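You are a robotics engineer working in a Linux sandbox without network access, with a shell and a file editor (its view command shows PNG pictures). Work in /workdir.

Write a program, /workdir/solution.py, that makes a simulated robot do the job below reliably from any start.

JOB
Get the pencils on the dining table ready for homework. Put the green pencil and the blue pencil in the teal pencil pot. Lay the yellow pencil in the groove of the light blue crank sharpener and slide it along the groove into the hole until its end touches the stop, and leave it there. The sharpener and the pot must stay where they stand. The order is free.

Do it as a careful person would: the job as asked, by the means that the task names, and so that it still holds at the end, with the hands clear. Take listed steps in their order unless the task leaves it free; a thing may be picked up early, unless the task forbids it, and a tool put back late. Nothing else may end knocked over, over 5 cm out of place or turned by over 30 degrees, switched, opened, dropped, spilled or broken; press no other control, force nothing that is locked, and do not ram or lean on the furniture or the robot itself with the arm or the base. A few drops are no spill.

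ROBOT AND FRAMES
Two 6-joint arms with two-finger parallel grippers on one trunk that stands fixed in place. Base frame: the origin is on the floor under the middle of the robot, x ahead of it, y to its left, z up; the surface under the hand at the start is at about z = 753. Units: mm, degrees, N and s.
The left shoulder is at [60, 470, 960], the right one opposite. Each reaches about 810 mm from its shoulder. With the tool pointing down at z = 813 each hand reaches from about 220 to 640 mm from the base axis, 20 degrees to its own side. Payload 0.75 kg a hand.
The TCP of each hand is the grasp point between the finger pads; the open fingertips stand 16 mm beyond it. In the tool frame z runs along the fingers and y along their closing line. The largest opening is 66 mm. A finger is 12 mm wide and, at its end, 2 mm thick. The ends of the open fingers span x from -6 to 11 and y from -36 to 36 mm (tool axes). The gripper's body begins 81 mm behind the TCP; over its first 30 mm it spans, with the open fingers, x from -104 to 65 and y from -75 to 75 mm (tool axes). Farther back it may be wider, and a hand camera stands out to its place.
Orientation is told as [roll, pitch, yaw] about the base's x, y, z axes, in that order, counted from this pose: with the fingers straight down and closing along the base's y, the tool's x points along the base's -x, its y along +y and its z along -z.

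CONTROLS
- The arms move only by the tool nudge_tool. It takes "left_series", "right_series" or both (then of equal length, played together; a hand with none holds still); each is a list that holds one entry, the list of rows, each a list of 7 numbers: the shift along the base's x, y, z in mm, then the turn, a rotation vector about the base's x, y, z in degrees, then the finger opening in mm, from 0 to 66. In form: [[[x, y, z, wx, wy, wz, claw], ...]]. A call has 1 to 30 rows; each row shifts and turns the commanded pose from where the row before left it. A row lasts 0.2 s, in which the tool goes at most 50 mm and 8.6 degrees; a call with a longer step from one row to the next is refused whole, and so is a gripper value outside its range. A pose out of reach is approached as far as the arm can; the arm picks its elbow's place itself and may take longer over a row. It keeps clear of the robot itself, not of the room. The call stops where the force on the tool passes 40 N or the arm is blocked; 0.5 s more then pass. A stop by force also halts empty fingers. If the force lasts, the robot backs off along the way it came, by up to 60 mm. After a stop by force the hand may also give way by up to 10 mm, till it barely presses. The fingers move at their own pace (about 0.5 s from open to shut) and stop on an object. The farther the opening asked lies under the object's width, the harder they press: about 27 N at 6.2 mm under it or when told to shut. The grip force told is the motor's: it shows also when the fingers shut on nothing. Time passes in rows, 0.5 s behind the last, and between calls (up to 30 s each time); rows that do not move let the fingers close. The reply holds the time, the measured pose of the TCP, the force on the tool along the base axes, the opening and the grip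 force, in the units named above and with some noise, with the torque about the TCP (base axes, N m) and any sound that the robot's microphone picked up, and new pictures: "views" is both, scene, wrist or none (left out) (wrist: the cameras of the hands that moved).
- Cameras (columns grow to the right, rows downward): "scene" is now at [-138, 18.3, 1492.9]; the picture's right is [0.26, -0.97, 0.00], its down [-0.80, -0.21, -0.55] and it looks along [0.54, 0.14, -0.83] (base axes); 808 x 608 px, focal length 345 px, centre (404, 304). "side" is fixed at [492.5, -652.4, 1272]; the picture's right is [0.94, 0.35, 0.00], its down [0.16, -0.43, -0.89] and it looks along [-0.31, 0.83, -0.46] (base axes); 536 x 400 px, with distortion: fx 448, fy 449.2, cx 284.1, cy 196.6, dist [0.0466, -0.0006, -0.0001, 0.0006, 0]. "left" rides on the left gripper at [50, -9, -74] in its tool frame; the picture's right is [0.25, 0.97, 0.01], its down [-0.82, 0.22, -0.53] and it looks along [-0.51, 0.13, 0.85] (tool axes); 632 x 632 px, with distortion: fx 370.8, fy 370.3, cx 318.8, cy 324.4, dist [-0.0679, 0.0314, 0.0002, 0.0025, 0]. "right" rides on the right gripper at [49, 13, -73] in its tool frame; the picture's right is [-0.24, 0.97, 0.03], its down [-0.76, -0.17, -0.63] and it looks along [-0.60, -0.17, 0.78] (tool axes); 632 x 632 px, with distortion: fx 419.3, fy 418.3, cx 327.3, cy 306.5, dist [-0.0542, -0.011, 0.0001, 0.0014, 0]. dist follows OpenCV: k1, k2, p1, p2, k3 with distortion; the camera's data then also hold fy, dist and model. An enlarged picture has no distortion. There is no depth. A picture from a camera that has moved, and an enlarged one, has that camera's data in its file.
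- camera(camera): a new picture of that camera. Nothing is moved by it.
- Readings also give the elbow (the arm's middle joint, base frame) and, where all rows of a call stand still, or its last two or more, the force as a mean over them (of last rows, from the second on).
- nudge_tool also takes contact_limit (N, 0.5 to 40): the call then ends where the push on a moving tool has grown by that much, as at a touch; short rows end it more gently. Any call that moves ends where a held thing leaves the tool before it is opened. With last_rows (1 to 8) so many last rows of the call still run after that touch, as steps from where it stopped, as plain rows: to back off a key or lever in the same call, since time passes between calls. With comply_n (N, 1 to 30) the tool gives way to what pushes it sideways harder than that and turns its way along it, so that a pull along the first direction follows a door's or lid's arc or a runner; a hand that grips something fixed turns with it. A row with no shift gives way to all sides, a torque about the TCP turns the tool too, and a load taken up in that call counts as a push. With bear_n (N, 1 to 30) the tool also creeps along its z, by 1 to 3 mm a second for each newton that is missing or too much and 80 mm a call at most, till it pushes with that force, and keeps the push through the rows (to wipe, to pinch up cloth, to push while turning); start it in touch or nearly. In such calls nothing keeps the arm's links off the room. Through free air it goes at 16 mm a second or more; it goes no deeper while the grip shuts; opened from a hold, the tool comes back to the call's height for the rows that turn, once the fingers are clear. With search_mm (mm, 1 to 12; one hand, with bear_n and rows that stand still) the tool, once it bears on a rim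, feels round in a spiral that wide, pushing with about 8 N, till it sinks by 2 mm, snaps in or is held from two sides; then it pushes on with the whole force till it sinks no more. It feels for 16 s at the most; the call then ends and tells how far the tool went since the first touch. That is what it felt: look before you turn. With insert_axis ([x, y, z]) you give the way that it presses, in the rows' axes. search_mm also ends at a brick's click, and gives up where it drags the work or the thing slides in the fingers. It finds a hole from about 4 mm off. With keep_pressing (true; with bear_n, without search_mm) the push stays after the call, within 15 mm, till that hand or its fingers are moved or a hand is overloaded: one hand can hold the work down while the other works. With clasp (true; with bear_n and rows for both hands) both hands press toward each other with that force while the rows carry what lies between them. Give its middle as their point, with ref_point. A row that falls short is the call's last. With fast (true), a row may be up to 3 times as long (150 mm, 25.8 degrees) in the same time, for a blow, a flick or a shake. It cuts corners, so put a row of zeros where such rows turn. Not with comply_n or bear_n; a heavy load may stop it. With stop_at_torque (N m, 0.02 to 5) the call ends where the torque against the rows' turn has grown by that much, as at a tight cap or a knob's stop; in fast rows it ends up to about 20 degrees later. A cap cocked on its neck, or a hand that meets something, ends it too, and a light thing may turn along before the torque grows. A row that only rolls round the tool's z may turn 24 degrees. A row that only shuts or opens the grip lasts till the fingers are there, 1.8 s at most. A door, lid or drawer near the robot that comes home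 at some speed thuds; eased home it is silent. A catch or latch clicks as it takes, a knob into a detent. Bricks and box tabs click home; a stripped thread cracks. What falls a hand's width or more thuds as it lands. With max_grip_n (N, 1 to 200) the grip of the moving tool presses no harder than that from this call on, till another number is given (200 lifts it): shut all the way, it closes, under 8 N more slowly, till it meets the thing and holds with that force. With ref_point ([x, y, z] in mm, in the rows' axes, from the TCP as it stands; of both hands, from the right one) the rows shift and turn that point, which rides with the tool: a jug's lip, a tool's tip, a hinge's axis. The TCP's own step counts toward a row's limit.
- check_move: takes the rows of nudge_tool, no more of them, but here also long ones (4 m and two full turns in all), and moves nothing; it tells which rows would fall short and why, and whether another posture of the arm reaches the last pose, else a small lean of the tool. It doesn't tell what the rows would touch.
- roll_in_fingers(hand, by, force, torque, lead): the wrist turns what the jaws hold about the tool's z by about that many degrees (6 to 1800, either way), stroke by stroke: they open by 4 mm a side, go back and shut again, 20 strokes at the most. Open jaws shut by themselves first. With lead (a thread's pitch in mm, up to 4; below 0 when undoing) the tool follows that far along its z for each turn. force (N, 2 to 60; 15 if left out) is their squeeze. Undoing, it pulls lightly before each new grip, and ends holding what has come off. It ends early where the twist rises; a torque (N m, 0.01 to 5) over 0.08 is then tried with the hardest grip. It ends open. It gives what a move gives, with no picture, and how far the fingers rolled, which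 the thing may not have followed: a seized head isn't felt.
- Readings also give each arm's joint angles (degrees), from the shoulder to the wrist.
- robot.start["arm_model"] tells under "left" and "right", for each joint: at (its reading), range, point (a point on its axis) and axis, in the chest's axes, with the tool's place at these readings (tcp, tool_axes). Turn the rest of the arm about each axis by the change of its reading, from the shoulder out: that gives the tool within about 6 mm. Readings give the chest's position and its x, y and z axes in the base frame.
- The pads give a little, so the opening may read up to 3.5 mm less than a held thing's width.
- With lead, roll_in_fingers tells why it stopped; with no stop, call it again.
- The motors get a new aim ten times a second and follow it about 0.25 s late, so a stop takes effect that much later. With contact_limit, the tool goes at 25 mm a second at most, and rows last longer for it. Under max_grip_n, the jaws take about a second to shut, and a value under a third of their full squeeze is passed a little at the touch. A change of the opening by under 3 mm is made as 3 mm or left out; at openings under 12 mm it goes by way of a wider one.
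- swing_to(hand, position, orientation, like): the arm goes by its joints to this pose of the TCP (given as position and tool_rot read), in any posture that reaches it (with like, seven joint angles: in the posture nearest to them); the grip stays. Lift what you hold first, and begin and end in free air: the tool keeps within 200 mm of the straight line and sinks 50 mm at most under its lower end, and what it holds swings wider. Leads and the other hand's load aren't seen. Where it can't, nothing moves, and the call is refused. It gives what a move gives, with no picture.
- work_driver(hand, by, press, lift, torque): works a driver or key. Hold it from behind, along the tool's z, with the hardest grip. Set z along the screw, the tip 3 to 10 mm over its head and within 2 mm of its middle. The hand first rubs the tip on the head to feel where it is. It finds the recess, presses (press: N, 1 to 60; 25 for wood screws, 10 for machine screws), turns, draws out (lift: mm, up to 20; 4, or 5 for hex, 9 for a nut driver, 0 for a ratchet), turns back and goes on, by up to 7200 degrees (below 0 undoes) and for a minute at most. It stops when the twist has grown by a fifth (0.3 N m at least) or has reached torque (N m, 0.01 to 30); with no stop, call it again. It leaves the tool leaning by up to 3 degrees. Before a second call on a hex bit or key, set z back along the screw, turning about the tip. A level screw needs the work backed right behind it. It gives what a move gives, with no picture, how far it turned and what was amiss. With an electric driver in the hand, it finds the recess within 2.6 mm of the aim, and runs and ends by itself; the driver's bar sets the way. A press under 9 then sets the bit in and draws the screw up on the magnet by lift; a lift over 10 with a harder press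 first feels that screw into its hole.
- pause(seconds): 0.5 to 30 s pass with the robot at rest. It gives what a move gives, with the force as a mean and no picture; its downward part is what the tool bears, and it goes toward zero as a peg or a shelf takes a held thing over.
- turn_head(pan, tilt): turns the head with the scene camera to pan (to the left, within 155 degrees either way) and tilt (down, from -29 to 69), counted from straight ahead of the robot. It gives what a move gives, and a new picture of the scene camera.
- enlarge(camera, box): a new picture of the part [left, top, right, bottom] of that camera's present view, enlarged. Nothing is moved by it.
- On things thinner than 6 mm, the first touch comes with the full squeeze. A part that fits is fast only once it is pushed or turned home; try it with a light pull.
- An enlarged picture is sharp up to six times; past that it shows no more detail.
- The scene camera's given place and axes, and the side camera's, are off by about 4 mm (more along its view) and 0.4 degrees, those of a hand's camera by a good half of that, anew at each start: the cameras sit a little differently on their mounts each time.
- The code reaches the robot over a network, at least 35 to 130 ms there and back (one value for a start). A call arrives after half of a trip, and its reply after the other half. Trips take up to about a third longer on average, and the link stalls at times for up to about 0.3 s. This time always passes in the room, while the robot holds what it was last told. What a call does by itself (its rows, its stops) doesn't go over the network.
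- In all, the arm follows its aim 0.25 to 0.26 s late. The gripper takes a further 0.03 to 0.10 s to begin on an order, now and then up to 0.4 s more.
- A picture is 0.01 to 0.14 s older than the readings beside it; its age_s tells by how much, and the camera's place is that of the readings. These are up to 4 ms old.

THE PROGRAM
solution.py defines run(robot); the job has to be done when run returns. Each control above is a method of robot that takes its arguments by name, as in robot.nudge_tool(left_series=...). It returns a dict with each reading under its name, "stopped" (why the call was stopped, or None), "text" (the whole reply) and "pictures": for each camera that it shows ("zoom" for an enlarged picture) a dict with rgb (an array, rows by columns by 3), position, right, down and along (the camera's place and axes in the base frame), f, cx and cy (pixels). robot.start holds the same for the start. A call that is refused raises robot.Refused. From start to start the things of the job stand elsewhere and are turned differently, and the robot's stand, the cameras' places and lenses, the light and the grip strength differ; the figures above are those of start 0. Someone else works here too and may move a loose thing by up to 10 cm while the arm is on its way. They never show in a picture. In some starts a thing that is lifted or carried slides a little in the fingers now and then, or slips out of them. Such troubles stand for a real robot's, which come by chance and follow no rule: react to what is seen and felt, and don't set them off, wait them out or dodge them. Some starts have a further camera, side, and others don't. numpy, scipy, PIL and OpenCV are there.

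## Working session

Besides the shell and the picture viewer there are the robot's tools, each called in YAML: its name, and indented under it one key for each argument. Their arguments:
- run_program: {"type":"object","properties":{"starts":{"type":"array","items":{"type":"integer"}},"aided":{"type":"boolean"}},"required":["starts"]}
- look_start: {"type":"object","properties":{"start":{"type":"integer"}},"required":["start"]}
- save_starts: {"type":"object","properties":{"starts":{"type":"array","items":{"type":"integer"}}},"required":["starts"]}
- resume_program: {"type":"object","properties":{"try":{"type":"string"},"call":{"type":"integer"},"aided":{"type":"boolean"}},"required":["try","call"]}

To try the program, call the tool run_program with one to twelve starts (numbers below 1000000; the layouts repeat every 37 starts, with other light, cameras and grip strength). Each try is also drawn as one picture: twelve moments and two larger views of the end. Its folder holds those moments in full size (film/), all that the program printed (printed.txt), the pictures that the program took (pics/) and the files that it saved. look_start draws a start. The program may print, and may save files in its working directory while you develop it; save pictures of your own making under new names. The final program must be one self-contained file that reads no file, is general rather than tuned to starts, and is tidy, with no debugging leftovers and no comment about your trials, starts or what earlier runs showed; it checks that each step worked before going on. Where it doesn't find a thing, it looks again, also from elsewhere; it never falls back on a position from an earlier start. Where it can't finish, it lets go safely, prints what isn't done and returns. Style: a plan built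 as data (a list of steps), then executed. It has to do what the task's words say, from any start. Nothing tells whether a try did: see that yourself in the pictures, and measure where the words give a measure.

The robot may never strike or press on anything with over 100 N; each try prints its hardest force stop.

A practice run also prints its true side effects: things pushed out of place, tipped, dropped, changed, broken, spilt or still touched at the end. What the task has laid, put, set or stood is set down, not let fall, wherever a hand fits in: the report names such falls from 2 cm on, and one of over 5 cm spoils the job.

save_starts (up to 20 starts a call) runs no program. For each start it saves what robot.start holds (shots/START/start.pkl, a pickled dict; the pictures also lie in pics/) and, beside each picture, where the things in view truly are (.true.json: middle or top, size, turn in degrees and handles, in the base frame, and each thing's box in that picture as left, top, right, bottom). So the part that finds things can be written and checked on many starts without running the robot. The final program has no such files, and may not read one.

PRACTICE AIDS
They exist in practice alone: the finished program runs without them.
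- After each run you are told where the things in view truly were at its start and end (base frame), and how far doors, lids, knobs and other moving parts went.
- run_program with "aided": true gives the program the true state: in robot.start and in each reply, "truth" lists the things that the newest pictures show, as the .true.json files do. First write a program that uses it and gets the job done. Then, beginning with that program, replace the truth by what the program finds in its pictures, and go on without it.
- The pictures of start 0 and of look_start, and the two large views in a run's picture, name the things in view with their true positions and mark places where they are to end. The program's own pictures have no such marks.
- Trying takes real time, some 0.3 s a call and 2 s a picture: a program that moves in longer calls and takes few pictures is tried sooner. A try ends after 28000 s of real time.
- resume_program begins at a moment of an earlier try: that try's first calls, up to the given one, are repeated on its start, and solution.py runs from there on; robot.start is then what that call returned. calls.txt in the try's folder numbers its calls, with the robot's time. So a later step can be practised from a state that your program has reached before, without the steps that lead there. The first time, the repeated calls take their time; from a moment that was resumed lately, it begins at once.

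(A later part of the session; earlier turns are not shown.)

```bash
cd /workdir && ls . src runs && cat src/a_geometry.py src/b_arm.py
```

```text
.:
kin.py
mont.py
my
pics
probe_lib.py
runs
shots
solution.py
src
start0
summ.py
t1.py
t2.py
t3.py
t4.py
t5.py
t6.py
t7.py
vis0.py

runs:
002_start0
003_start0
004_start0
005_start1
005_start2
005_start3
006_start3
007_start3
008_start4
008_start5
008_start6
008_start7

src:
a_geometry.py
b_arm.py
c_shapes.py
d_vision.py
e_world.py
"""Stand the green and blue pencils in the pot and slide the yellow one into the sharpener.

Every picture is matched against models of the things and of the fingers.  One filter turns
these matches into the places of the things and the errors of the arms and cameras.  Grasps
and paths are chosen against that estimate.  The job itself is the list in build_plan().
Units are mm and degrees.
"""
import itertools
from collections import namedtuple

import cv2
import numpy as np
from scipy.optimize import least_squares
from scipy.spatial.transform import Rotation

SIDES = ("left", "right")
UP = np.array([0.0, 0.0, 1.0])
FINGERS_DOWN = np.diag([-1.0, 1.0, -1.0])
WIDE_OPEN = 66.0


class Trouble(Exception):
    """An action did not have the result that it should have."""


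# ---------------------------------------------------------------------------- geometry

def norm(v):
    return np.linalg.norm(v, axis=-1)


def unit(v):
    return v / np.maximum(norm(v), 1e-12)[..., None]


def dot(a, b):
    return (a * b).sum(-1)


def rot(vector):
    return Rotation.from_rotvec(np.array(vector, float), degrees=True).as_matrix()


def rotvec(matrix):
    return Rotation.from_matrix(matrix).as_rotvec(degrees=True)


def heading(yaw):
    """Level unit vectors at the given angles."""
    yaw = np.radians(yaw)
    return np.stack([np.cos(yaw), np.sin(yaw), np.zeros_like(yaw)], -1)


def yaw_of(v):
    return np.degrees(np.arctan2(v[..., 1], v[..., 0]))


def grid(*values):
    """All combinations of the given values, one flat array for each argument."""
    return [g.ravel().astype(float) for g in np.meshgrid(*values, indexing="ij")]


def box_distance(points, low, high):
    out = np.maximum(np.subtract(low, points), np.subtract(points, high))
    return norm(np.maximum(out, 0)) + np.minimum(out.max(-1), 0)


def segment_distance(points, a, b):
    share = np.clip(dot(points - a, b - a) / dot(b - a, b - a), 0, 1)
    return norm(points - a - share[..., None] * (b - a))


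class Pose:
    """A place p and axes R (as columns); both may be stacks of many."""

    def __init__(self, p=(0, 0, 0), R=np.eye(3)):
        self.p, self.R = np.asarray(p, float), np.asarray(R, float)

    def __matmul__(self, other):
        return Pose(self.p + (self.R @ other.p[..., None])[..., 0], self.R @ other.R)

    def __getitem__(self, index):
        return Pose(self.p[index], self.R[index])

    def inverse(self):
        return Pose(-self.p @ self.R, self.R.T)

    def out(self, points):
        """Points of this frame, told in its parent frame."""
        points = np.asarray(points, float)
        if points.ndim == 1:
            return self.p + self.R @ points
        return self.p[..., None, :] + points @ np.swapaxes(self.R, -1, -2)

    def into(self, points):
        return (points - self.p) @ self.R

    def shifted(self, shift):
        return Pose(self.p + shift, self.R)

    def nudged(self, twist):
        """Shifted along and turned about its own axes."""
        return self @ Pose(twist[:3], rot(twist[3:6]))


def pose_along(point, direction):
    """The frame at a point whose x is the direction and whose y is level."""
    across = heading(yaw_of(direction) + 90)
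    return Pose(point, np.stack([direction, across, np.cross(direction, across)], -1))
# ---------------------------------------------------------------------------- arms

class Kinematics:
    """A waist, a shoulder, an elbow and a ball wrist, taken from the robot's arm model."""

    def __init__(self, model, chest):
        real = [i for i, axis in enumerate(model["axis"]) if any(axis)]
        self.limits = np.array(model["range"])[real]
        self.at = np.array(model["at"])[real]
        self.points = np.array(model["point"])[real] + chest
        self.axes = unit(np.array(model["axis"])[real])
        self.tool = Pose(np.add(model["tcp"], chest), rot(rotvec(np.transpose(model["tool_axes"]))))
        straight_wrist = np.r_[self.at[:3], 0, 0, 0]
        self.tool, self.points, self.axes = self._chain(straight_wrist)
        self.at = straight_wrist
        self.shoulder, elbow, wrist = self.points[[1, 2, 4]]
        self.upper, self.fore = norm(elbow - self.shoulder), norm(wrist - elbow)
        self.wrist_in_tool = self.tool.into(wrist)
        self.zero = self.at[:3] - self._arm_angles(wrist, 1.0)

    def _chain(self, q):
        motion, points, axes = Pose(), [], []
        for point, axis, turn in zip(self.points, self.axes, rot(self.axes * (q - self.at)[:, None])):
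            points.append(motion.out(point))
            axes.append(motion.R @ axis)
            motion = motion @ Pose(point - turn @ point, turn)
        return motion @ self.tool, np.array(points), np.array(axes)

    def _arm_angles(self, wrist, least_bend):
        """Waist, shoulder and elbow bend; a wrist out of reach is drawn in at its height."""
        a, b, v = self.upper, self.fore, wrist - self.shoulder
        longest = np.sqrt(a * a + b * b + 2 * a * b * np.cos(np.radians(least_bend)))
        span = np.clip(norm(v), 50, longest)
        rise = np.arcsin(np.clip(v[..., 2] / span, -1, 1))
        rise = rise + np.arccos((a * a + span ** 2 - b * b) / (2 * a * span))
        bend = np.arccos((span ** 2 - a * a - b * b) / (2 * a * b))
        return np.stack([yaw_of(v) * np.sign(self.axes[0, 2]), -np.degrees(rise), np.degrees(bend)], -1)

    def pose(self, q):
        return self._chain(q)[0]

    def jacobian(self, q):
        tool, points, axes = self._chain(q)
        return np.vstack([np.radians(np.cross(axes, tool.p - points)).T, axes.T])

    def joints(self, pose, least_bend=24.0):
        arm = self.zero + self._arm_angles(pose.out(self.wrist_in_tool), least_bend)
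        rest = pose.R @ self.tool.R.T
        for i in range(3):
            rest = rot(-self.axes[i] * (arm - self.at[:3])[..., i, None]) @ rest
        roll, pitch = self.axes[3], self.axes[4]
        basis = np.stack([roll, pitch, np.cross(roll, pitch)], -1)
        m = basis.T @ rest @ basis
        wrist = [np.arctan2(m[..., 1, 0], -m[..., 2, 0]), np.arccos(np.clip(m[..., 0, 0], -1, 1)),
                 np.arctan2(m[..., 0, 1], m[..., 0, 2]) * np.sign(roll @ self.axes[5])]
        return np.concatenate([arm, np.degrees(np.stack(wrist, -1))], -1)

    def strain(self, q):
        """Cost of a working posture: endless near a joint limit, full stretch or a straight wrist."""
        spare = np.minimum(q - self.limits[:, 0], self.limits[:, 1] - q).min(-1)
        margins = np.stack([(spare - 7) / 12, (q[..., 2] - self.zero[2] - 33) / 22,
                            (q[..., 4] - 20) / 20, (115 - np.abs(q[..., 3])) / 40])
        return np.where(margins.min(0) < 0, np.inf, 3 * (np.maximum(1 - margins, 0) ** 2).sum(0))


class Arm:
    """Drives one arm by its readings.

    Friction lets each joint rest anywhere in a band round its command, so in longer moves the
    command leads each joint by the band's edge.  Short corrections are plain shifts.
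    """

    BAND = np.array([0.2, 2.1, 0.9, 0.35, 0.5, 0.25])
    NO_MOVE = np.array([0.1, 0.3, 0.3, 0.3, 0.3, 0.3])

    def __init__(self, robot, side):
        self.robot, self.side = robot, side
        self.kin = Kinematics(robot.start["arm_model"][side], np.array(robot.start["chest position"]))
        self._read(robot.start)
        self.opening = min(self.width, WIDE_OPEN)
        self.command, self.band_middle = self.q, np.zeros(6)

    def _read(self, reply):
        turn = Rotation.from_euler("xyz", reply[self.side + "_tool_rot"], degrees=True)
        self.reading = Pose(reply[self.side + "_position"], turn.as_matrix() @ FINGERS_DOWN)
        self.q = self.kin.joints(self.reading, 1.0)
        self.width = reply[self.side + "_width"]

    def _send(self, poses, rest, **options):
        """Take the commanded pose through the poses, one a row, and then hold it for some rows."""
        poses = [self.kin.pose(self.command), *poses]
        poses += poses[-1:] * rest
        for first in range(0, len(poses) - 1, 30):
            part = poses[first:first + 31]
            rows = [np.r_[b.p - a.p, rotvec(b.R @ a.R.T), self.opening].round(4).tolist()
                    for a, b in zip(part, part[1:])]
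            reply = self.robot.nudge_tool(**{self.side + "_series": [rows]}, **options)
            self._read(reply)
            if reply["stopped"]:
                self.command, self.band_middle = self.q, np.zeros(6)
                raise Trouble(f"the {self.side} arm was stopped: {reply['stopped']}")
            self.command = self.kin.joints(part[-1], 1.0)
        lead = self.command - self.q
        self.band_middle = np.clip(self.band_middle, lead - self.BAND / 2, lead + self.BAND / 2)
        return reply

    def follow(self, waypoints, step=30.0):
        """Go through joint waypoints at up to step mm a row, easing in and out."""
        knots = np.array([self.q, *waypoints])
        fine = np.vstack([np.linspace(a, b, 8, endpoint=False) for a, b in zip(knots, knots[1:])] + [knots[-1]])
        poses = [self.kin.pose(q) for q in fine]
        turn_step = min(6.0, step / 2)
        rows = np.cumsum([0] + [max(norm(b.p - a.p) / step, norm(rotvec(b.R @ a.R.T)) / turn_step, 1e-6)
                                for a, b in zip(poses, poses[1:])])
        count = int(np.ceil(rows[-1])) + 2
        speed = np.minimum(np.minimum(np.arange(1, count + 1), np.arange(count, 0, -1)), 3)
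        before, passed, way = self.q, self.q, np.zeros(6)
        lead, commands = self.command - self.q, []
        for row in np.cumsum(speed) / speed.sum() * rows[-1]:
            q, soon = np.array([np.interp([row, row + 1], rows, joint) for joint in fine.T]).T
            moves = np.abs(soon - passed) > self.NO_MOVE
            way, passed = np.where(moves, np.sign(soon - passed), way), np.where(moves, soon, passed)
            lead = np.where(way != 0, self.band_middle + way * self.BAND / 2, lead)
            commands.append(self.kin.pose(q + lead))
        self._send(commands, rest=1)
        at_edge = (self.q - before) * way > self.NO_MOVE
        self.band_middle = np.where(at_edge, self.command - self.q - way * self.BAND / 2, self.band_middle)

    def shift(self, by, step=3.0):
        count = int(norm(by) / step) + 1
        start = self.kin.pose(self.command)
        self._send([start.shifted(by * (i + 1) / count) for i in range(count)], rest=1)

    def set_fingers(self, opening):
        self.opening = opening
        self._send([], rest=5)

    def picture(self):
        return Picture(self._send([], rest=1, views="wrist")["pictures"][self.side])
```

```bash
cd /workdir && cat src/c_shapes.py src/d_vision.py
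```

```text
# ---------------------------------------------------------------------------- colours and shapes

def brightness(rgb):
    return np.maximum(np.maximum(rgb[..., 0], rgb[..., 1]), rgb[..., 2])


def coolness(rgb):
    """Above zero for the pot and the sharpener, below for the wooden table."""
    return (np.minimum(rgb[..., 1], rgb[..., 2]) - rgb[..., 0]) / (brightness(rgb) + 20)


def is_robot(rgb):
    return (brightness(rgb) < 125) & (np.ptp(rgb, axis=-1) < 0.22 * brightness(rgb) + 8)


def greenness(rgb):
    return (rgb[..., 1] - np.maximum(rgb[..., 0], rgb[..., 2])) / (brightness(rgb) + 15)


def blueness(rgb):
    return (rgb[..., 2] - np.maximum(rgb[..., 0], rgb[..., 1])) / (brightness(rgb) + 15)


def yellowness(rgb):
    red, green, blue = rgb[..., 0], rgb[..., 1], rgb[..., 2]
    return (2 * np.minimum(red, green) - np.maximum(red, green) - blue) / (brightness(rgb) + 15)


# Points on a shape's visible edges: the edge's direction, its outer side, and whether more of
# the same shape lies behind it.
Outline = namedtuple("Outline", "points along outward inner")


class Solid:
    """A blue-green thing that stands on the table."""

    @staticmethod
    def edge_strength(inside, outside, slope, inner):
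        ours = (coolness(inside) > -0.03) & ~is_robot(inside)
        on_table = ours & (coolness(outside) < -0.1) & ~is_robot(outside)
        on_itself = ours & (coolness(outside) > -0.03) & ~is_robot(outside)
        change = unit(outside - inside)
        return np.where(inner[:, None], on_itself * np.abs(slope.mean(-1)), on_table * dot(slope, change))


class Sharpener(Solid):
    """Origin under the middle of the base plate, x along the groove toward the hole."""

    MOUTH, FACE, STOP = -82.5, 12.8, 32.5
    FLOOR, RAIL, HALF_GROOVE = 50.0, 59.2, 7.15
    BOXES = [((MOUTH, -40, 2.5), (82.5, 40, 7.35), 1.55),          # low corner, high corner, rounding
             ((MOUTH, HALF_GROOVE, FLOOR), (FACE, 11.85, RAIL), 0),
             ((MOUTH, -11.85, FLOOR), (FACE, -HALF_GROOVE, RAIL), 0),
             ((FACE, -35.85, 7.35), (STOP, 35.85, 100), 0),
             ((STOP, -35.85, 7.35), (82.4, 35.85, 100), 3.2)]
    PEDESTAL = ((MOUTH, -11.85, 7.35), (FACE, 11.85, FLOOR), 0)
    CRANK = ((82, -45, 15), (145, 45, 110), 0)
    MIDDLE = np.array([10.0, 0, 45])
    YAWS = np.arange(0, 360, 10.0)
    FREE = np.array([1, 1, 0, 0, 0, 1])

    def __init__(self):
        self.parts = [*self.BOXES, self.PEDESTAL]
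        self.hulls = [np.array(list(itertools.product(*zip(low, high)))) for low, high, _ in self.parts]
        edges = []
        for index, (low, high, rounding) in enumerate(self.BOXES):
            middle, half = np.add(low, high) / 2, np.subtract(high, low) / 2 - rounding
            for axis, first, second in itertools.product(range(3), (-1, 1), (-1, 1)):
                along, a, b = np.roll(np.eye(3), -axis, 0) * [[1], [first], [second]]
                if half[axis] > 6 and (index == 0 or (a + b)[2] >= 0):
                    edges += [(middle + half * (a + b + share * along), along, a, b, rounding)
                              for share in np.linspace(-1, 1, int(half[axis] / 2) + 2)[1:-1]]
        self.edges = [np.array(column) for column in zip(*edges)]

    def _entry(self, eye, points):
        """How far beyond each point the line of sight first meets the sharpener."""
        ray, entry = unit(points - eye) + 1e-12, np.full(len(points), np.inf)
        for low, high, rounding in self.parts:
            inset = 0.3 * rounding + 0.05
            a, b = (np.add(low, inset) - eye) / ray, (np.subtract(high, inset) - eye) / ray
            near, far = np.minimum(a, b).max(1), np.maximum(a, b).min(1)
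            entry = np.where(near < far, np.minimum(entry, near), entry)
        return entry - norm(points - eye)

    def outline(self, eye):
        points, along, a, b, rounding = self.edges
        sight = eye - points
        faces = (dot(sight, a) > rounding).astype(int) + (dot(sight, b) > rounding)
        outward = unit(np.cross(sight, along))
        outward *= np.where(dot(outward, a + b) < 0, -1, 1)[:, None]
        points = points + rounding[:, None] * outward
        keep = ((faces == 1) | ((faces == 2) & (rounding == 0))) & (self._entry(eye, points) > -1)
        keep &= (self._entry(eye, points + 0.7 * outward) > -5) & (self._entry(eye, points - 0.7 * outward) > -7)
        inner = np.isfinite(self._entry(eye, points + 1.5 * outward))
        return Outline(points[keep], along[keep], outward[keep], inner[keep])

    def distance(self, points):
        return np.min([box_distance(points, low, high) for low, high, _ in [*self.parts, self.CRANK]], 0)


class Pot(Solid):
    """A tapered cup; origin under its middle."""

    HEIGHT, RIM, FOOT, WALL, FLOOR = 95.0, 37.0, 29.0, 2.4, 6.0
    MIDDLE = np.array([0, 0, 50.0])
    YAWS = [0.0]
    FREE = np.array([1, 1, 0, 0, 0, 0])

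    def __init__(self):
        self.around = heading(np.arange(0, 360, 5.0))
        self.hulls = [np.vstack([self._wall(self.around, 0), self._wall(self.around, self.HEIGHT)])]

    def radius(self, height):
        return self.FOOT + (self.RIM - self.FOOT) * np.clip(height / self.HEIGHT, 0, 1)

    def _wall(self, direction, height):
        return self.radius(height) * direction + height * UP

    def outline(self, eye):
        apex_to_eye = self.FOOT + (self.RIM - self.FOOT) * eye[2] / self.HEIGHT
        front = self.around @ eye > apex_to_eye
        back, near = self.around[~front], self.around[front]
        pieces = [(self._wall(back, self.HEIGHT), np.cross(UP, back), back, False),
                  (self._wall(near, 0), np.cross(UP, near), near - UP, False),
                  (self._wall(near, self.HEIGHT) - self.WALL * near, np.cross(UP, near), -near, True)]
        if front.any():
            heights = np.linspace(8, self.HEIGHT - 8, 18)[:, None]
            for side in (-1, 1):
                out = heading(yaw_of(eye) + side * np.degrees(np.arccos(apex_to_eye / norm(eye[:2]))))
                up = unit(self._wall(out, self.HEIGHT) - self._wall(out, 0))
                pieces.append((self._wall(out, heights), up + 0 * heights, out + 0 * heights, False))
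        return Outline(*(np.vstack([piece[i] for piece in pieces]) for i in range(3)),
                       np.concatenate([np.full(len(piece[0]), piece[3]) for piece in pieces]))

    def distance(self, points):
        """From the wall, on either side of it."""
        aside = np.abs(norm(points[..., :2]) - self.radius(points[..., 2]) + self.WALL / 2)
        return np.hypot(aside, np.maximum(points[..., 2] - self.HEIGHT, 0)) - self.WALL / 2


class Pencil:
    """Origin in the middle of the flat end, x toward the point."""

    RADIUS = 3.6
    FREE = np.array([1, 1, 0.002, 0, 0.002, 1])

    def __init__(self, paint, painted, length):
        self.paint, self.painted, self.length = paint, painted, length

    def axis(self, count=2):
        return np.linspace([0, 0, 0], [self.length, 0, 0], count)

    def distance(self, points):
        return segment_distance(points, *self.axis()) - self.RADIUS


class Fingers:
    """The hand in its tool frame, at one opening."""

    TIP, FRONT, BACK = 17.5, 8.2, -1.6
    END = np.array([(FRONT + BACK) / 2, 0, TIP])
    EDGES = [((14.84, 16.7, -15), (8.22, 1.69, 18.51), (1, 1, 1), 12),      # from, to, outer side, points
             ((8.22, 0.39, 18.51), (-1.61, 0.12, 17.85), (0, -1, 0), 6),
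             ((-1.61, 0.12, 17.85), (-13.4, 3.36, -15), (0, -1, 0), 12)]
    SECTIONS = [(TIP, BACK, FRONT, 1.5), (9, -5, 10, 6), (-2, -9, 12, 11), (-15, -14, 15, 17),
                (-30, -20, 22, 24), (-45, -27, 30, 28), (-62, -27, 27, 28)]  # z, x from, x to, thickness
    BODY = [((-30, -76, -100), (30, 76, -70)), ((-108, -27, -135), (-55, 27, -80)),
            ((38, -28, -88), (68, 28, -62)), ((-35, -40, -230), (35, 40, -110))]

    def __init__(self, opening):
        self.half = np.array([0, opening / 2, 0])

    def outline(self, eye):
        rows = [((point + self.half) * mirror, unit(np.subtract(b, a)) * mirror, np.multiply(out, mirror), False)
                for mirror in ([1, -1, 1], [1, 1, 1]) for a, b, out, count in self.EDGES
                for point in np.linspace(a, b, count + 2)[1:-1]]
        return Outline(*(np.array(column) for column in zip(*rows)))

    @staticmethod
    def edge_strength(inside, outside, slope, inner):
        return (is_robot(inside) & (brightness(outside) > brightness(inside) + 40)) * slope.mean(-1)

    def finger_points(self):
        one = np.array([(x, y, z) for z, back, front, thick in self.SECTIONS
                        for x in (back, front) for y in (0, thick)]) + self.half
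        return np.vstack([one, one * [1, -1, 1]])

    def points(self):
        """Points all over the hand, for keeping it clear of things."""
        body = [np.stack(grid(*(np.linspace(a, b, int((b - a) / 35) + 2) for a, b in zip(low, high))), -1)
                for low, high in self.BODY]
        return np.vstack([self.finger_points(), *body])


POT, SHARPENER = Pot(), Sharpener()
PENCILS = {"green": Pencil(greenness, 115.5, 132.0), "blue": Pencil(blueness, 115.5, 132.0),
           "yellow": Pencil(yellowness, 95.0, 104.0)}
SOLIDS = {"sharpener": SHARPENER, "pot": POT}
SHAPES = {**SOLIDS, **PENCILS}
# ---------------------------------------------------------------------------- pictures

class Picture:
    """A picture with its lens.  Points and rays are in the camera's own frame."""

    def __init__(self, data):
        axes = np.transpose([data["right"], data["down"], data["along"]])
        self.given = Pose(data["position"], rot(rotvec(axes)))
        self.focal = np.array([data["f"], data.get("fy", data["f"])])
        self.centre = np.array([data["cx"], data["cy"]]) - 0.5
        self.dist = np.array(data.get("dist", np.zeros(5)), float)
        self.rgb = cv2.GaussianBlur(np.asarray(data["rgb"], np.float32), (0, 0), 0.8)
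        self.size = np.array(self.rgb.shape[1::-1])

    def pixel(self, points):
        x, y = np.moveaxis(points[..., :2] / np.maximum(points[..., 2:], 1e-3), -1, 0)
        k1, k2, p1, p2, k3 = self.dist
        r = x * x + y * y
        near = r < 2.5
        r = np.minimum(r, 2.5)
        gain = 1 + r * (k1 + r * (k2 + r * k3))
        return self.centre + self.focal * np.stack([x * gain + near * (2 * p1 * x * y + p2 * (r + 2 * x * x)),
                                                    y * gain + near * (2 * p2 * x * y + p1 * (r + 2 * y * y))], -1)

    def ray(self, pixels):
        flat = (np.asarray(pixels, float) - self.centre) / self.focal
        flat = cv2.undistortPoints(flat.reshape(-1, 1, 2), np.eye(3), self.dist).reshape(flat.shape)
        return np.concatenate([flat, np.ones_like(flat[..., :1])], -1)

    def sample(self, pixels, image=None):
        pixels = np.clip(pixels, -1e4, 1e4).astype(np.float32)
        return cv2.remap(self.rgb if image is None else image, pixels[..., 0], pixels[..., 1], cv2.INTER_LINEAR)

    def shows(self, pixels, margin=4):
        return ((pixels > margin) & (pixels < self.size - 1 - margin)).all(-1)

    def silhouette(self, shape, seen, shrink=1, pad=0):
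        mask = np.zeros(self.size[::-1] // shrink + 2 * pad, np.uint8)
        for hull in shape.hulls:
            points = seen.out(hull)
            if points[:, 2].min() > 5:
                corners = np.clip(self.pixel(points) / shrink + pad, -1e4, 1e4)
                cv2.fillConvexPoly(mask, cv2.convexHull(corners.round().astype(np.int32)), 1)
        return mask


def best_overlap(picture, shape, poses, span, taken=None):
    """Slide each pose's silhouette up to span pixels over the picture; give the best share and pose."""
    shrink, pad = 4, int(span / 4) + 1
    small = cv2.resize(picture.rgb, tuple(picture.size // shrink), interpolation=cv2.INTER_AREA)
    evidence = (np.clip(coolness(small) * 8 - 1, -1, 1) * ~is_robot(small)).astype(np.float32)
    if taken is not None:
        evidence[picture.silhouette(*taken, shrink) > 0] = 0
    best = 0.0, poses[0]
    for seen in poses:
        mask = picture.silhouette(shape, seen, shrink, pad).astype(np.float32)
        if mask.any():
            shifts = (pad - np.stack(np.meshgrid(*[np.arange(2 * pad + 1)] * 2), -1)).reshape(-1, 2) * shrink
            share = cv2.matchTemplate(mask, evidence, cv2.TM_CCORR).ravel() / mask.sum()
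            share -= 0.03 * (norm(shifts) / span) ** 2
            if share.max() > best[0]:
                middle = np.clip(picture.pixel(seen.out(shape.MIDDLE)), 0, picture.size)
                a, b = unit(picture.ray([middle, middle + shifts[share.argmax()]]))
                best = share.max(), Pose(R=rot(np.degrees(np.cross(a, b)))) @ seen
    return best


class EdgeMatch:
    """A shape's edges as found in a picture, and the pose that they give it in the camera."""

    def __init__(self, picture, shape, seen, spans, stiffness):
        self.picture, self.shape, self.seen, self.good = picture, shape, seen, False
        for span in spans:
            open_to_view = self._search(span)
            if len(self.points) < 25:
                return
            fit = least_squares(lambda z: np.r_[self._misses(self.seen.nudged(z)), z * span * stiffness],
                                np.zeros(6), loss="soft_l1" if span > 10 else "cauchy", f_scale=span / 5,
                                max_nfev=12)
            self.seen = self.seen.nudged(fit.x)
        per_mm = picture.focal[0] / norm(self.seen.out(self.points))
        close = np.abs(self._misses(self.seen)) < 0.8 + 0.2 * per_mm
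        self.good = close.sum() >= max(25, 0.5 * open_to_view)
        self.points, self.pixels, self.normals = self.points[close], self.pixels[close], self.normals[close]
        self.noise = (0.25 + 0.15 * per_mm[close]) * np.sqrt(close.sum() / 12)

    def _search(self, span):
        """Look across each visible edge for the picture's edge; give how many were open to view."""
        picture, seen = self.picture, self.seen
        outline = self.shape.outline(seen.inverse().p)
        keep = picture.shows(picture.pixel(seen.out(outline.points)), 8) & ~(outline.inner & (span > 4))
        points, along, outward, inner = (column[keep] for column in outline)
        self.points = points
        if not keep.any():
            return 0
        pixels = picture.pixel(seen.out(points))
        tangent = unit(picture.pixel(seen.out(points + along)) - pixels)
        normal = tangent[:, ::-1] * [1, -1]
        normal *= np.sign(dot(picture.pixel(seen.out(points + outward)) - pixels, normal))[:, None]
        steps = np.arange(-span - 3, span + 3.1, 0.5)
        line = pixels[:, None] + normal[:, None] * steps[:, None]
        colours = sum(picture.sample(line + tangent[:, None] * aside) for aside in (-2, 0, 2)) / 3
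        inside, outside, steps = colours[:, :-12], colours[:, 12:], steps[7:-7]
        strength = self.shape.edge_strength(inside, outside, colours[:, 7:-5] - colours[:, 5:-7], inner)
        before, here, after = strength[:, :-2], strength[:, 1:-1], strength[:, 2:]
        peak = (here >= before) & (here > after) & (here > 1.5) & (np.minimum(before, after) > 0)
        score = peak * np.sqrt(np.abs(here)) * np.exp(-(steps / span) ** 2)
        found = np.flatnonzero(peak.any(1))
        at = found, score.argmax(1)[found]
        offset = steps[at[1]] + 0.25 * (before[at] - after[at]) / (before[at] - 2 * here[at] + after[at])
        self.points, self.normals = points[found], normal[found]
        self.pixels = pixels[found] + self.normals * offset[:, None]
        beyond = outside[:, len(steps) // 2]
        return (peak.any(1) | (~is_robot(beyond) & (inner | (coolness(beyond) < 0)))).sum()

    def _misses(self, seen, scale=1.0):
        return dot(self.picture.pixel(seen.out(self.points * scale)) - self.pixels, self.normals)

    def misfit(self, seen, scale):
        return self._misses(seen, scale) / self.noise

    def standing(self, camera):
        """The shape's pose on the plane z = 0, given the camera's pose over that plane."""
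        pose, middle = camera @ self.seen, self.shape.MIDDLE
        turn = rot(UP * yaw_of(pose.R[:, 0]))
        return Pose(on_level(camera, self.seen.out(middle), middle[2]) - turn @ middle, turn)


def on_level(camera, rays, height):
    rays = rays @ camera.R.T
    return camera.p + rays * ((height - camera.p[2]) / np.minimum(rays[..., 2], -1e-3))[..., None]


def straight_line(x, y, tolerance):
    """Slope and offset of the line that most points lie near, and which points do."""
    picks = np.unique(np.linspace(0, len(x) - 1, 14).astype(int))
    i, j = np.array(list(itertools.combinations(picks, 2))).T
    slopes = (y[j] - y[i]) / (x[j] - x[i])
    misses = np.abs(y - y[i, None] - slopes[:, None] * (x - x[i, None]))
    near = misses[np.minimum(misses, tolerance).sum(1).argmin()] < tolerance
    return np.polyfit(x[near], y[near], 1), near


class Streak:
    """A straight streak of a pencil's paint in a picture.

    sides holds the rays to both its edges at two stations, ends the rays to both its ends.
    For each end, beyond is the colour past it and wood tells how much that looks like a point.
    """

    def __init__(self, picture, shape, blob, hides):
        self.picture, self.shape, self.good = picture, shape, False
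        rays = picture.ray(np.argwhere(blob)[:, ::-1])
        middle, pixel = rays.mean(0), 1 / picture.focal[0]
        along, across = np.linalg.svd(rays - middle, full_matrices=False)[2][:2]
        extent = (rays - middle) @ along / pixel
        half = np.abs((rays - middle) @ across).max() / pixel + 1
        if np.ptp(extent) < 3 * half:
            return

        def ray(s, t):
            return middle + pixel * (np.multiply.outer(s, along) + np.multiply.outer(t, across))

        def colour(s, t):
            return picture.sample(picture.pixel(ray(*np.broadcast_arrays(np.atleast_2d(s), t))))

        s, t = np.arange(extent.min() - 4, extent.max() + 4, 0.5), np.arange(-half - 5, half + 5, 0.2)
        strip = picture.pixel(ray(*np.meshgrid(s, t, indexing="ij")))
        paint, ours = shape.paint(picture.sample(strip)), picture.sample(strip, blob.astype(np.float32))
        around = picture.sample(strip, cv2.dilate(blob.astype(np.float32), np.ones((5, 5)))) > 0.5
        painted = around & (paint > (np.median(paint[ours > 0.5]) + max(np.median(paint[~around]), -0.1)) / 2)
        used = painted.any(1)
        if used.sum() < 30:
            return
        s, painted = s[used], painted[used]
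        lines, clean = [], np.ones(len(s), bool)
        for edge, out in ((t[painted.argmax(1)], -3), (t[::-1][painted[:, ::-1].argmax(1)], 3)):
            free = ~hides(colour(s, edge + out)[0]) & picture.shows(picture.pixel(ray(s, edge + out)), 0)
            if free.sum() < 20:
                return
            line, _ = straight_line(s[free], edge[free], 0.7)
            lines.append(line)
            clean &= free & (np.abs(edge - np.polyval(line, s)) < 0.7)
        centre, width = (lines[0] + lines[1]) / 2, lines[1] - lines[0]
        if clean.sum() / 2 < max(10, 1.5 * np.polyval(width, s.mean())):
            return
        stations = np.percentile(s[clean], [8, 92])
        self.sides = unit(np.array([ray(stations, np.polyval(line, stations)) for line in lines]))
        core = np.abs(t - np.polyval(centre, s)[:, None]) < 0.2 * np.abs(np.polyval(width, s))[:, None] + 0.2
        ends = s[(painted & core).sum(1) * 2 >= core.sum(1)]
        if len(ends) < 20:
            return
        ends = ends[[0, -1]] + [-0.25, 0.25]
        self.ends, self.open, self.wood = unit(ray(ends, np.polyval(centre, ends))), [], []
        for end, way in zip(ends, (-1, 1)):
            wide = abs(np.polyval(width, end))
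            past = end + way * (1.5 + wide * np.array([0.15, 0.3, 0.45]))
            aside = np.polyval(centre, past) + np.array([[-wide - 2], [0], [wide + 2]])
            left, beyond, right = colour(past, aside)
            self.open.append(not hides(beyond).any() and picture.shows(picture.pixel(ray(past, aside[1])), 1).all())
            self.wood.append(beyond[:, 1].mean() / (max(left[:, 1].mean(), right[:, 1].mean()) + 1) - 1.1)
        self.open, self.wood, self.good = np.array(self.open), np.array(self.wood), True

    def lying(self, camera):
        """Both ends, and the thickness, if it lies on the plane z = 0 under the camera."""
        far = norm(on_level(camera, self.sides.mean(0), Pencil.RADIUS) - camera.p)
        return on_level(camera, self.ends, Pencil.RADIUS), np.mean(far * norm(self.sides[0] - self.sides[1]))

    def pointing(self):
        """Above zero if the point is at the second end, below if at the first."""
        return np.diff(np.clip(self.wood, -0.2, 0.5) * self.open)[0]

    def standing(self, camera):
        order = [0, 1] if self.pointing() > 0 else [1, 0]
        (tail, head), weights = self.lying(camera)[0][order], self.open[order] + 1e-3
        direction = unit(head - tail)
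        return pose_along(np.average([tail, head - self.shape.painted * direction], 0, weights), direction)

    def misfit(self, seen, scale):
        direction, pixel = seen.R[:, 0], 1 / self.picture.focal[0]
        aside = dot(unit(np.cross(self.sides, direction)), seen.p)
        rays = np.vstack([unit(self.sides.mean(0)), self.ends])
        slant = rays @ direction
        steep = np.maximum(1 - slant ** 2, 1e-3)
        far = (rays @ seen.p - slant * (direction @ seen.p)) / steep
        place, blur = far * slant - direction @ seen.p, np.abs(far) * pixel
        width = np.abs(aside[0] - aside[1])
        misfit = [*aside.mean(0) / (0.15 + 0.35 * blur[:2]),
                  (width.mean() - 2 * Pencil.RADIUS) / (0.6 + blur[:2].mean()),
                  (width[0] - width[1]) / (0.1 + 0.5 * blur[:2].mean())]
        overhang = 0.9 * Pencil.RADIUS * slant / np.sqrt(steep)
        for i in np.flatnonzero(self.open) + 2:
            is_tail = place[i] < place[5 - i]
            expected = -abs(overhang[i]) if is_tail else self.shape.painted * scale + overhang[i]
            misfit.append((place[i] - expected) * np.sqrt(steep[i]) / (0.3 + 0.7 * blur[i]))
        return np.array(misfit)


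def paint_mask(picture, shape, solids):
    """Where a pencil's paint shows; over the solids it has to stand out from their own colour."""
    paint = shape.paint(picture.rgb)
    least = np.full(paint.shape, 0.2, np.float32)
    cool = coolness(picture.rgb) > 0.1
    for solid in solids:
        if (cool & (solid > 0)).sum() > 50:
            near = cv2.dilate(solid, np.ones((15, 15))) > 0
            least[near] = np.maximum(least[near], np.median(paint[cool & (solid > 0)]) + 0.16)
    return cv2.morphologyEx((paint > least).astype(np.uint8), cv2.MORPH_OPEN, np.ones((3, 3)))


def find_streaks(picture, shape, solids, hides):
    _, labels, stats, _ = cv2.connectedComponentsWithStats(paint_mask(picture, shape, solids))
    areas = stats[1:, cv2.CC_STAT_AREA]
    streaks = [Streak(picture, shape, labels == i + 1, hides) for i in np.argsort(-areas)[:6] if areas[i] > 50]
    return [streak for streak in streaks if streak.good]
```

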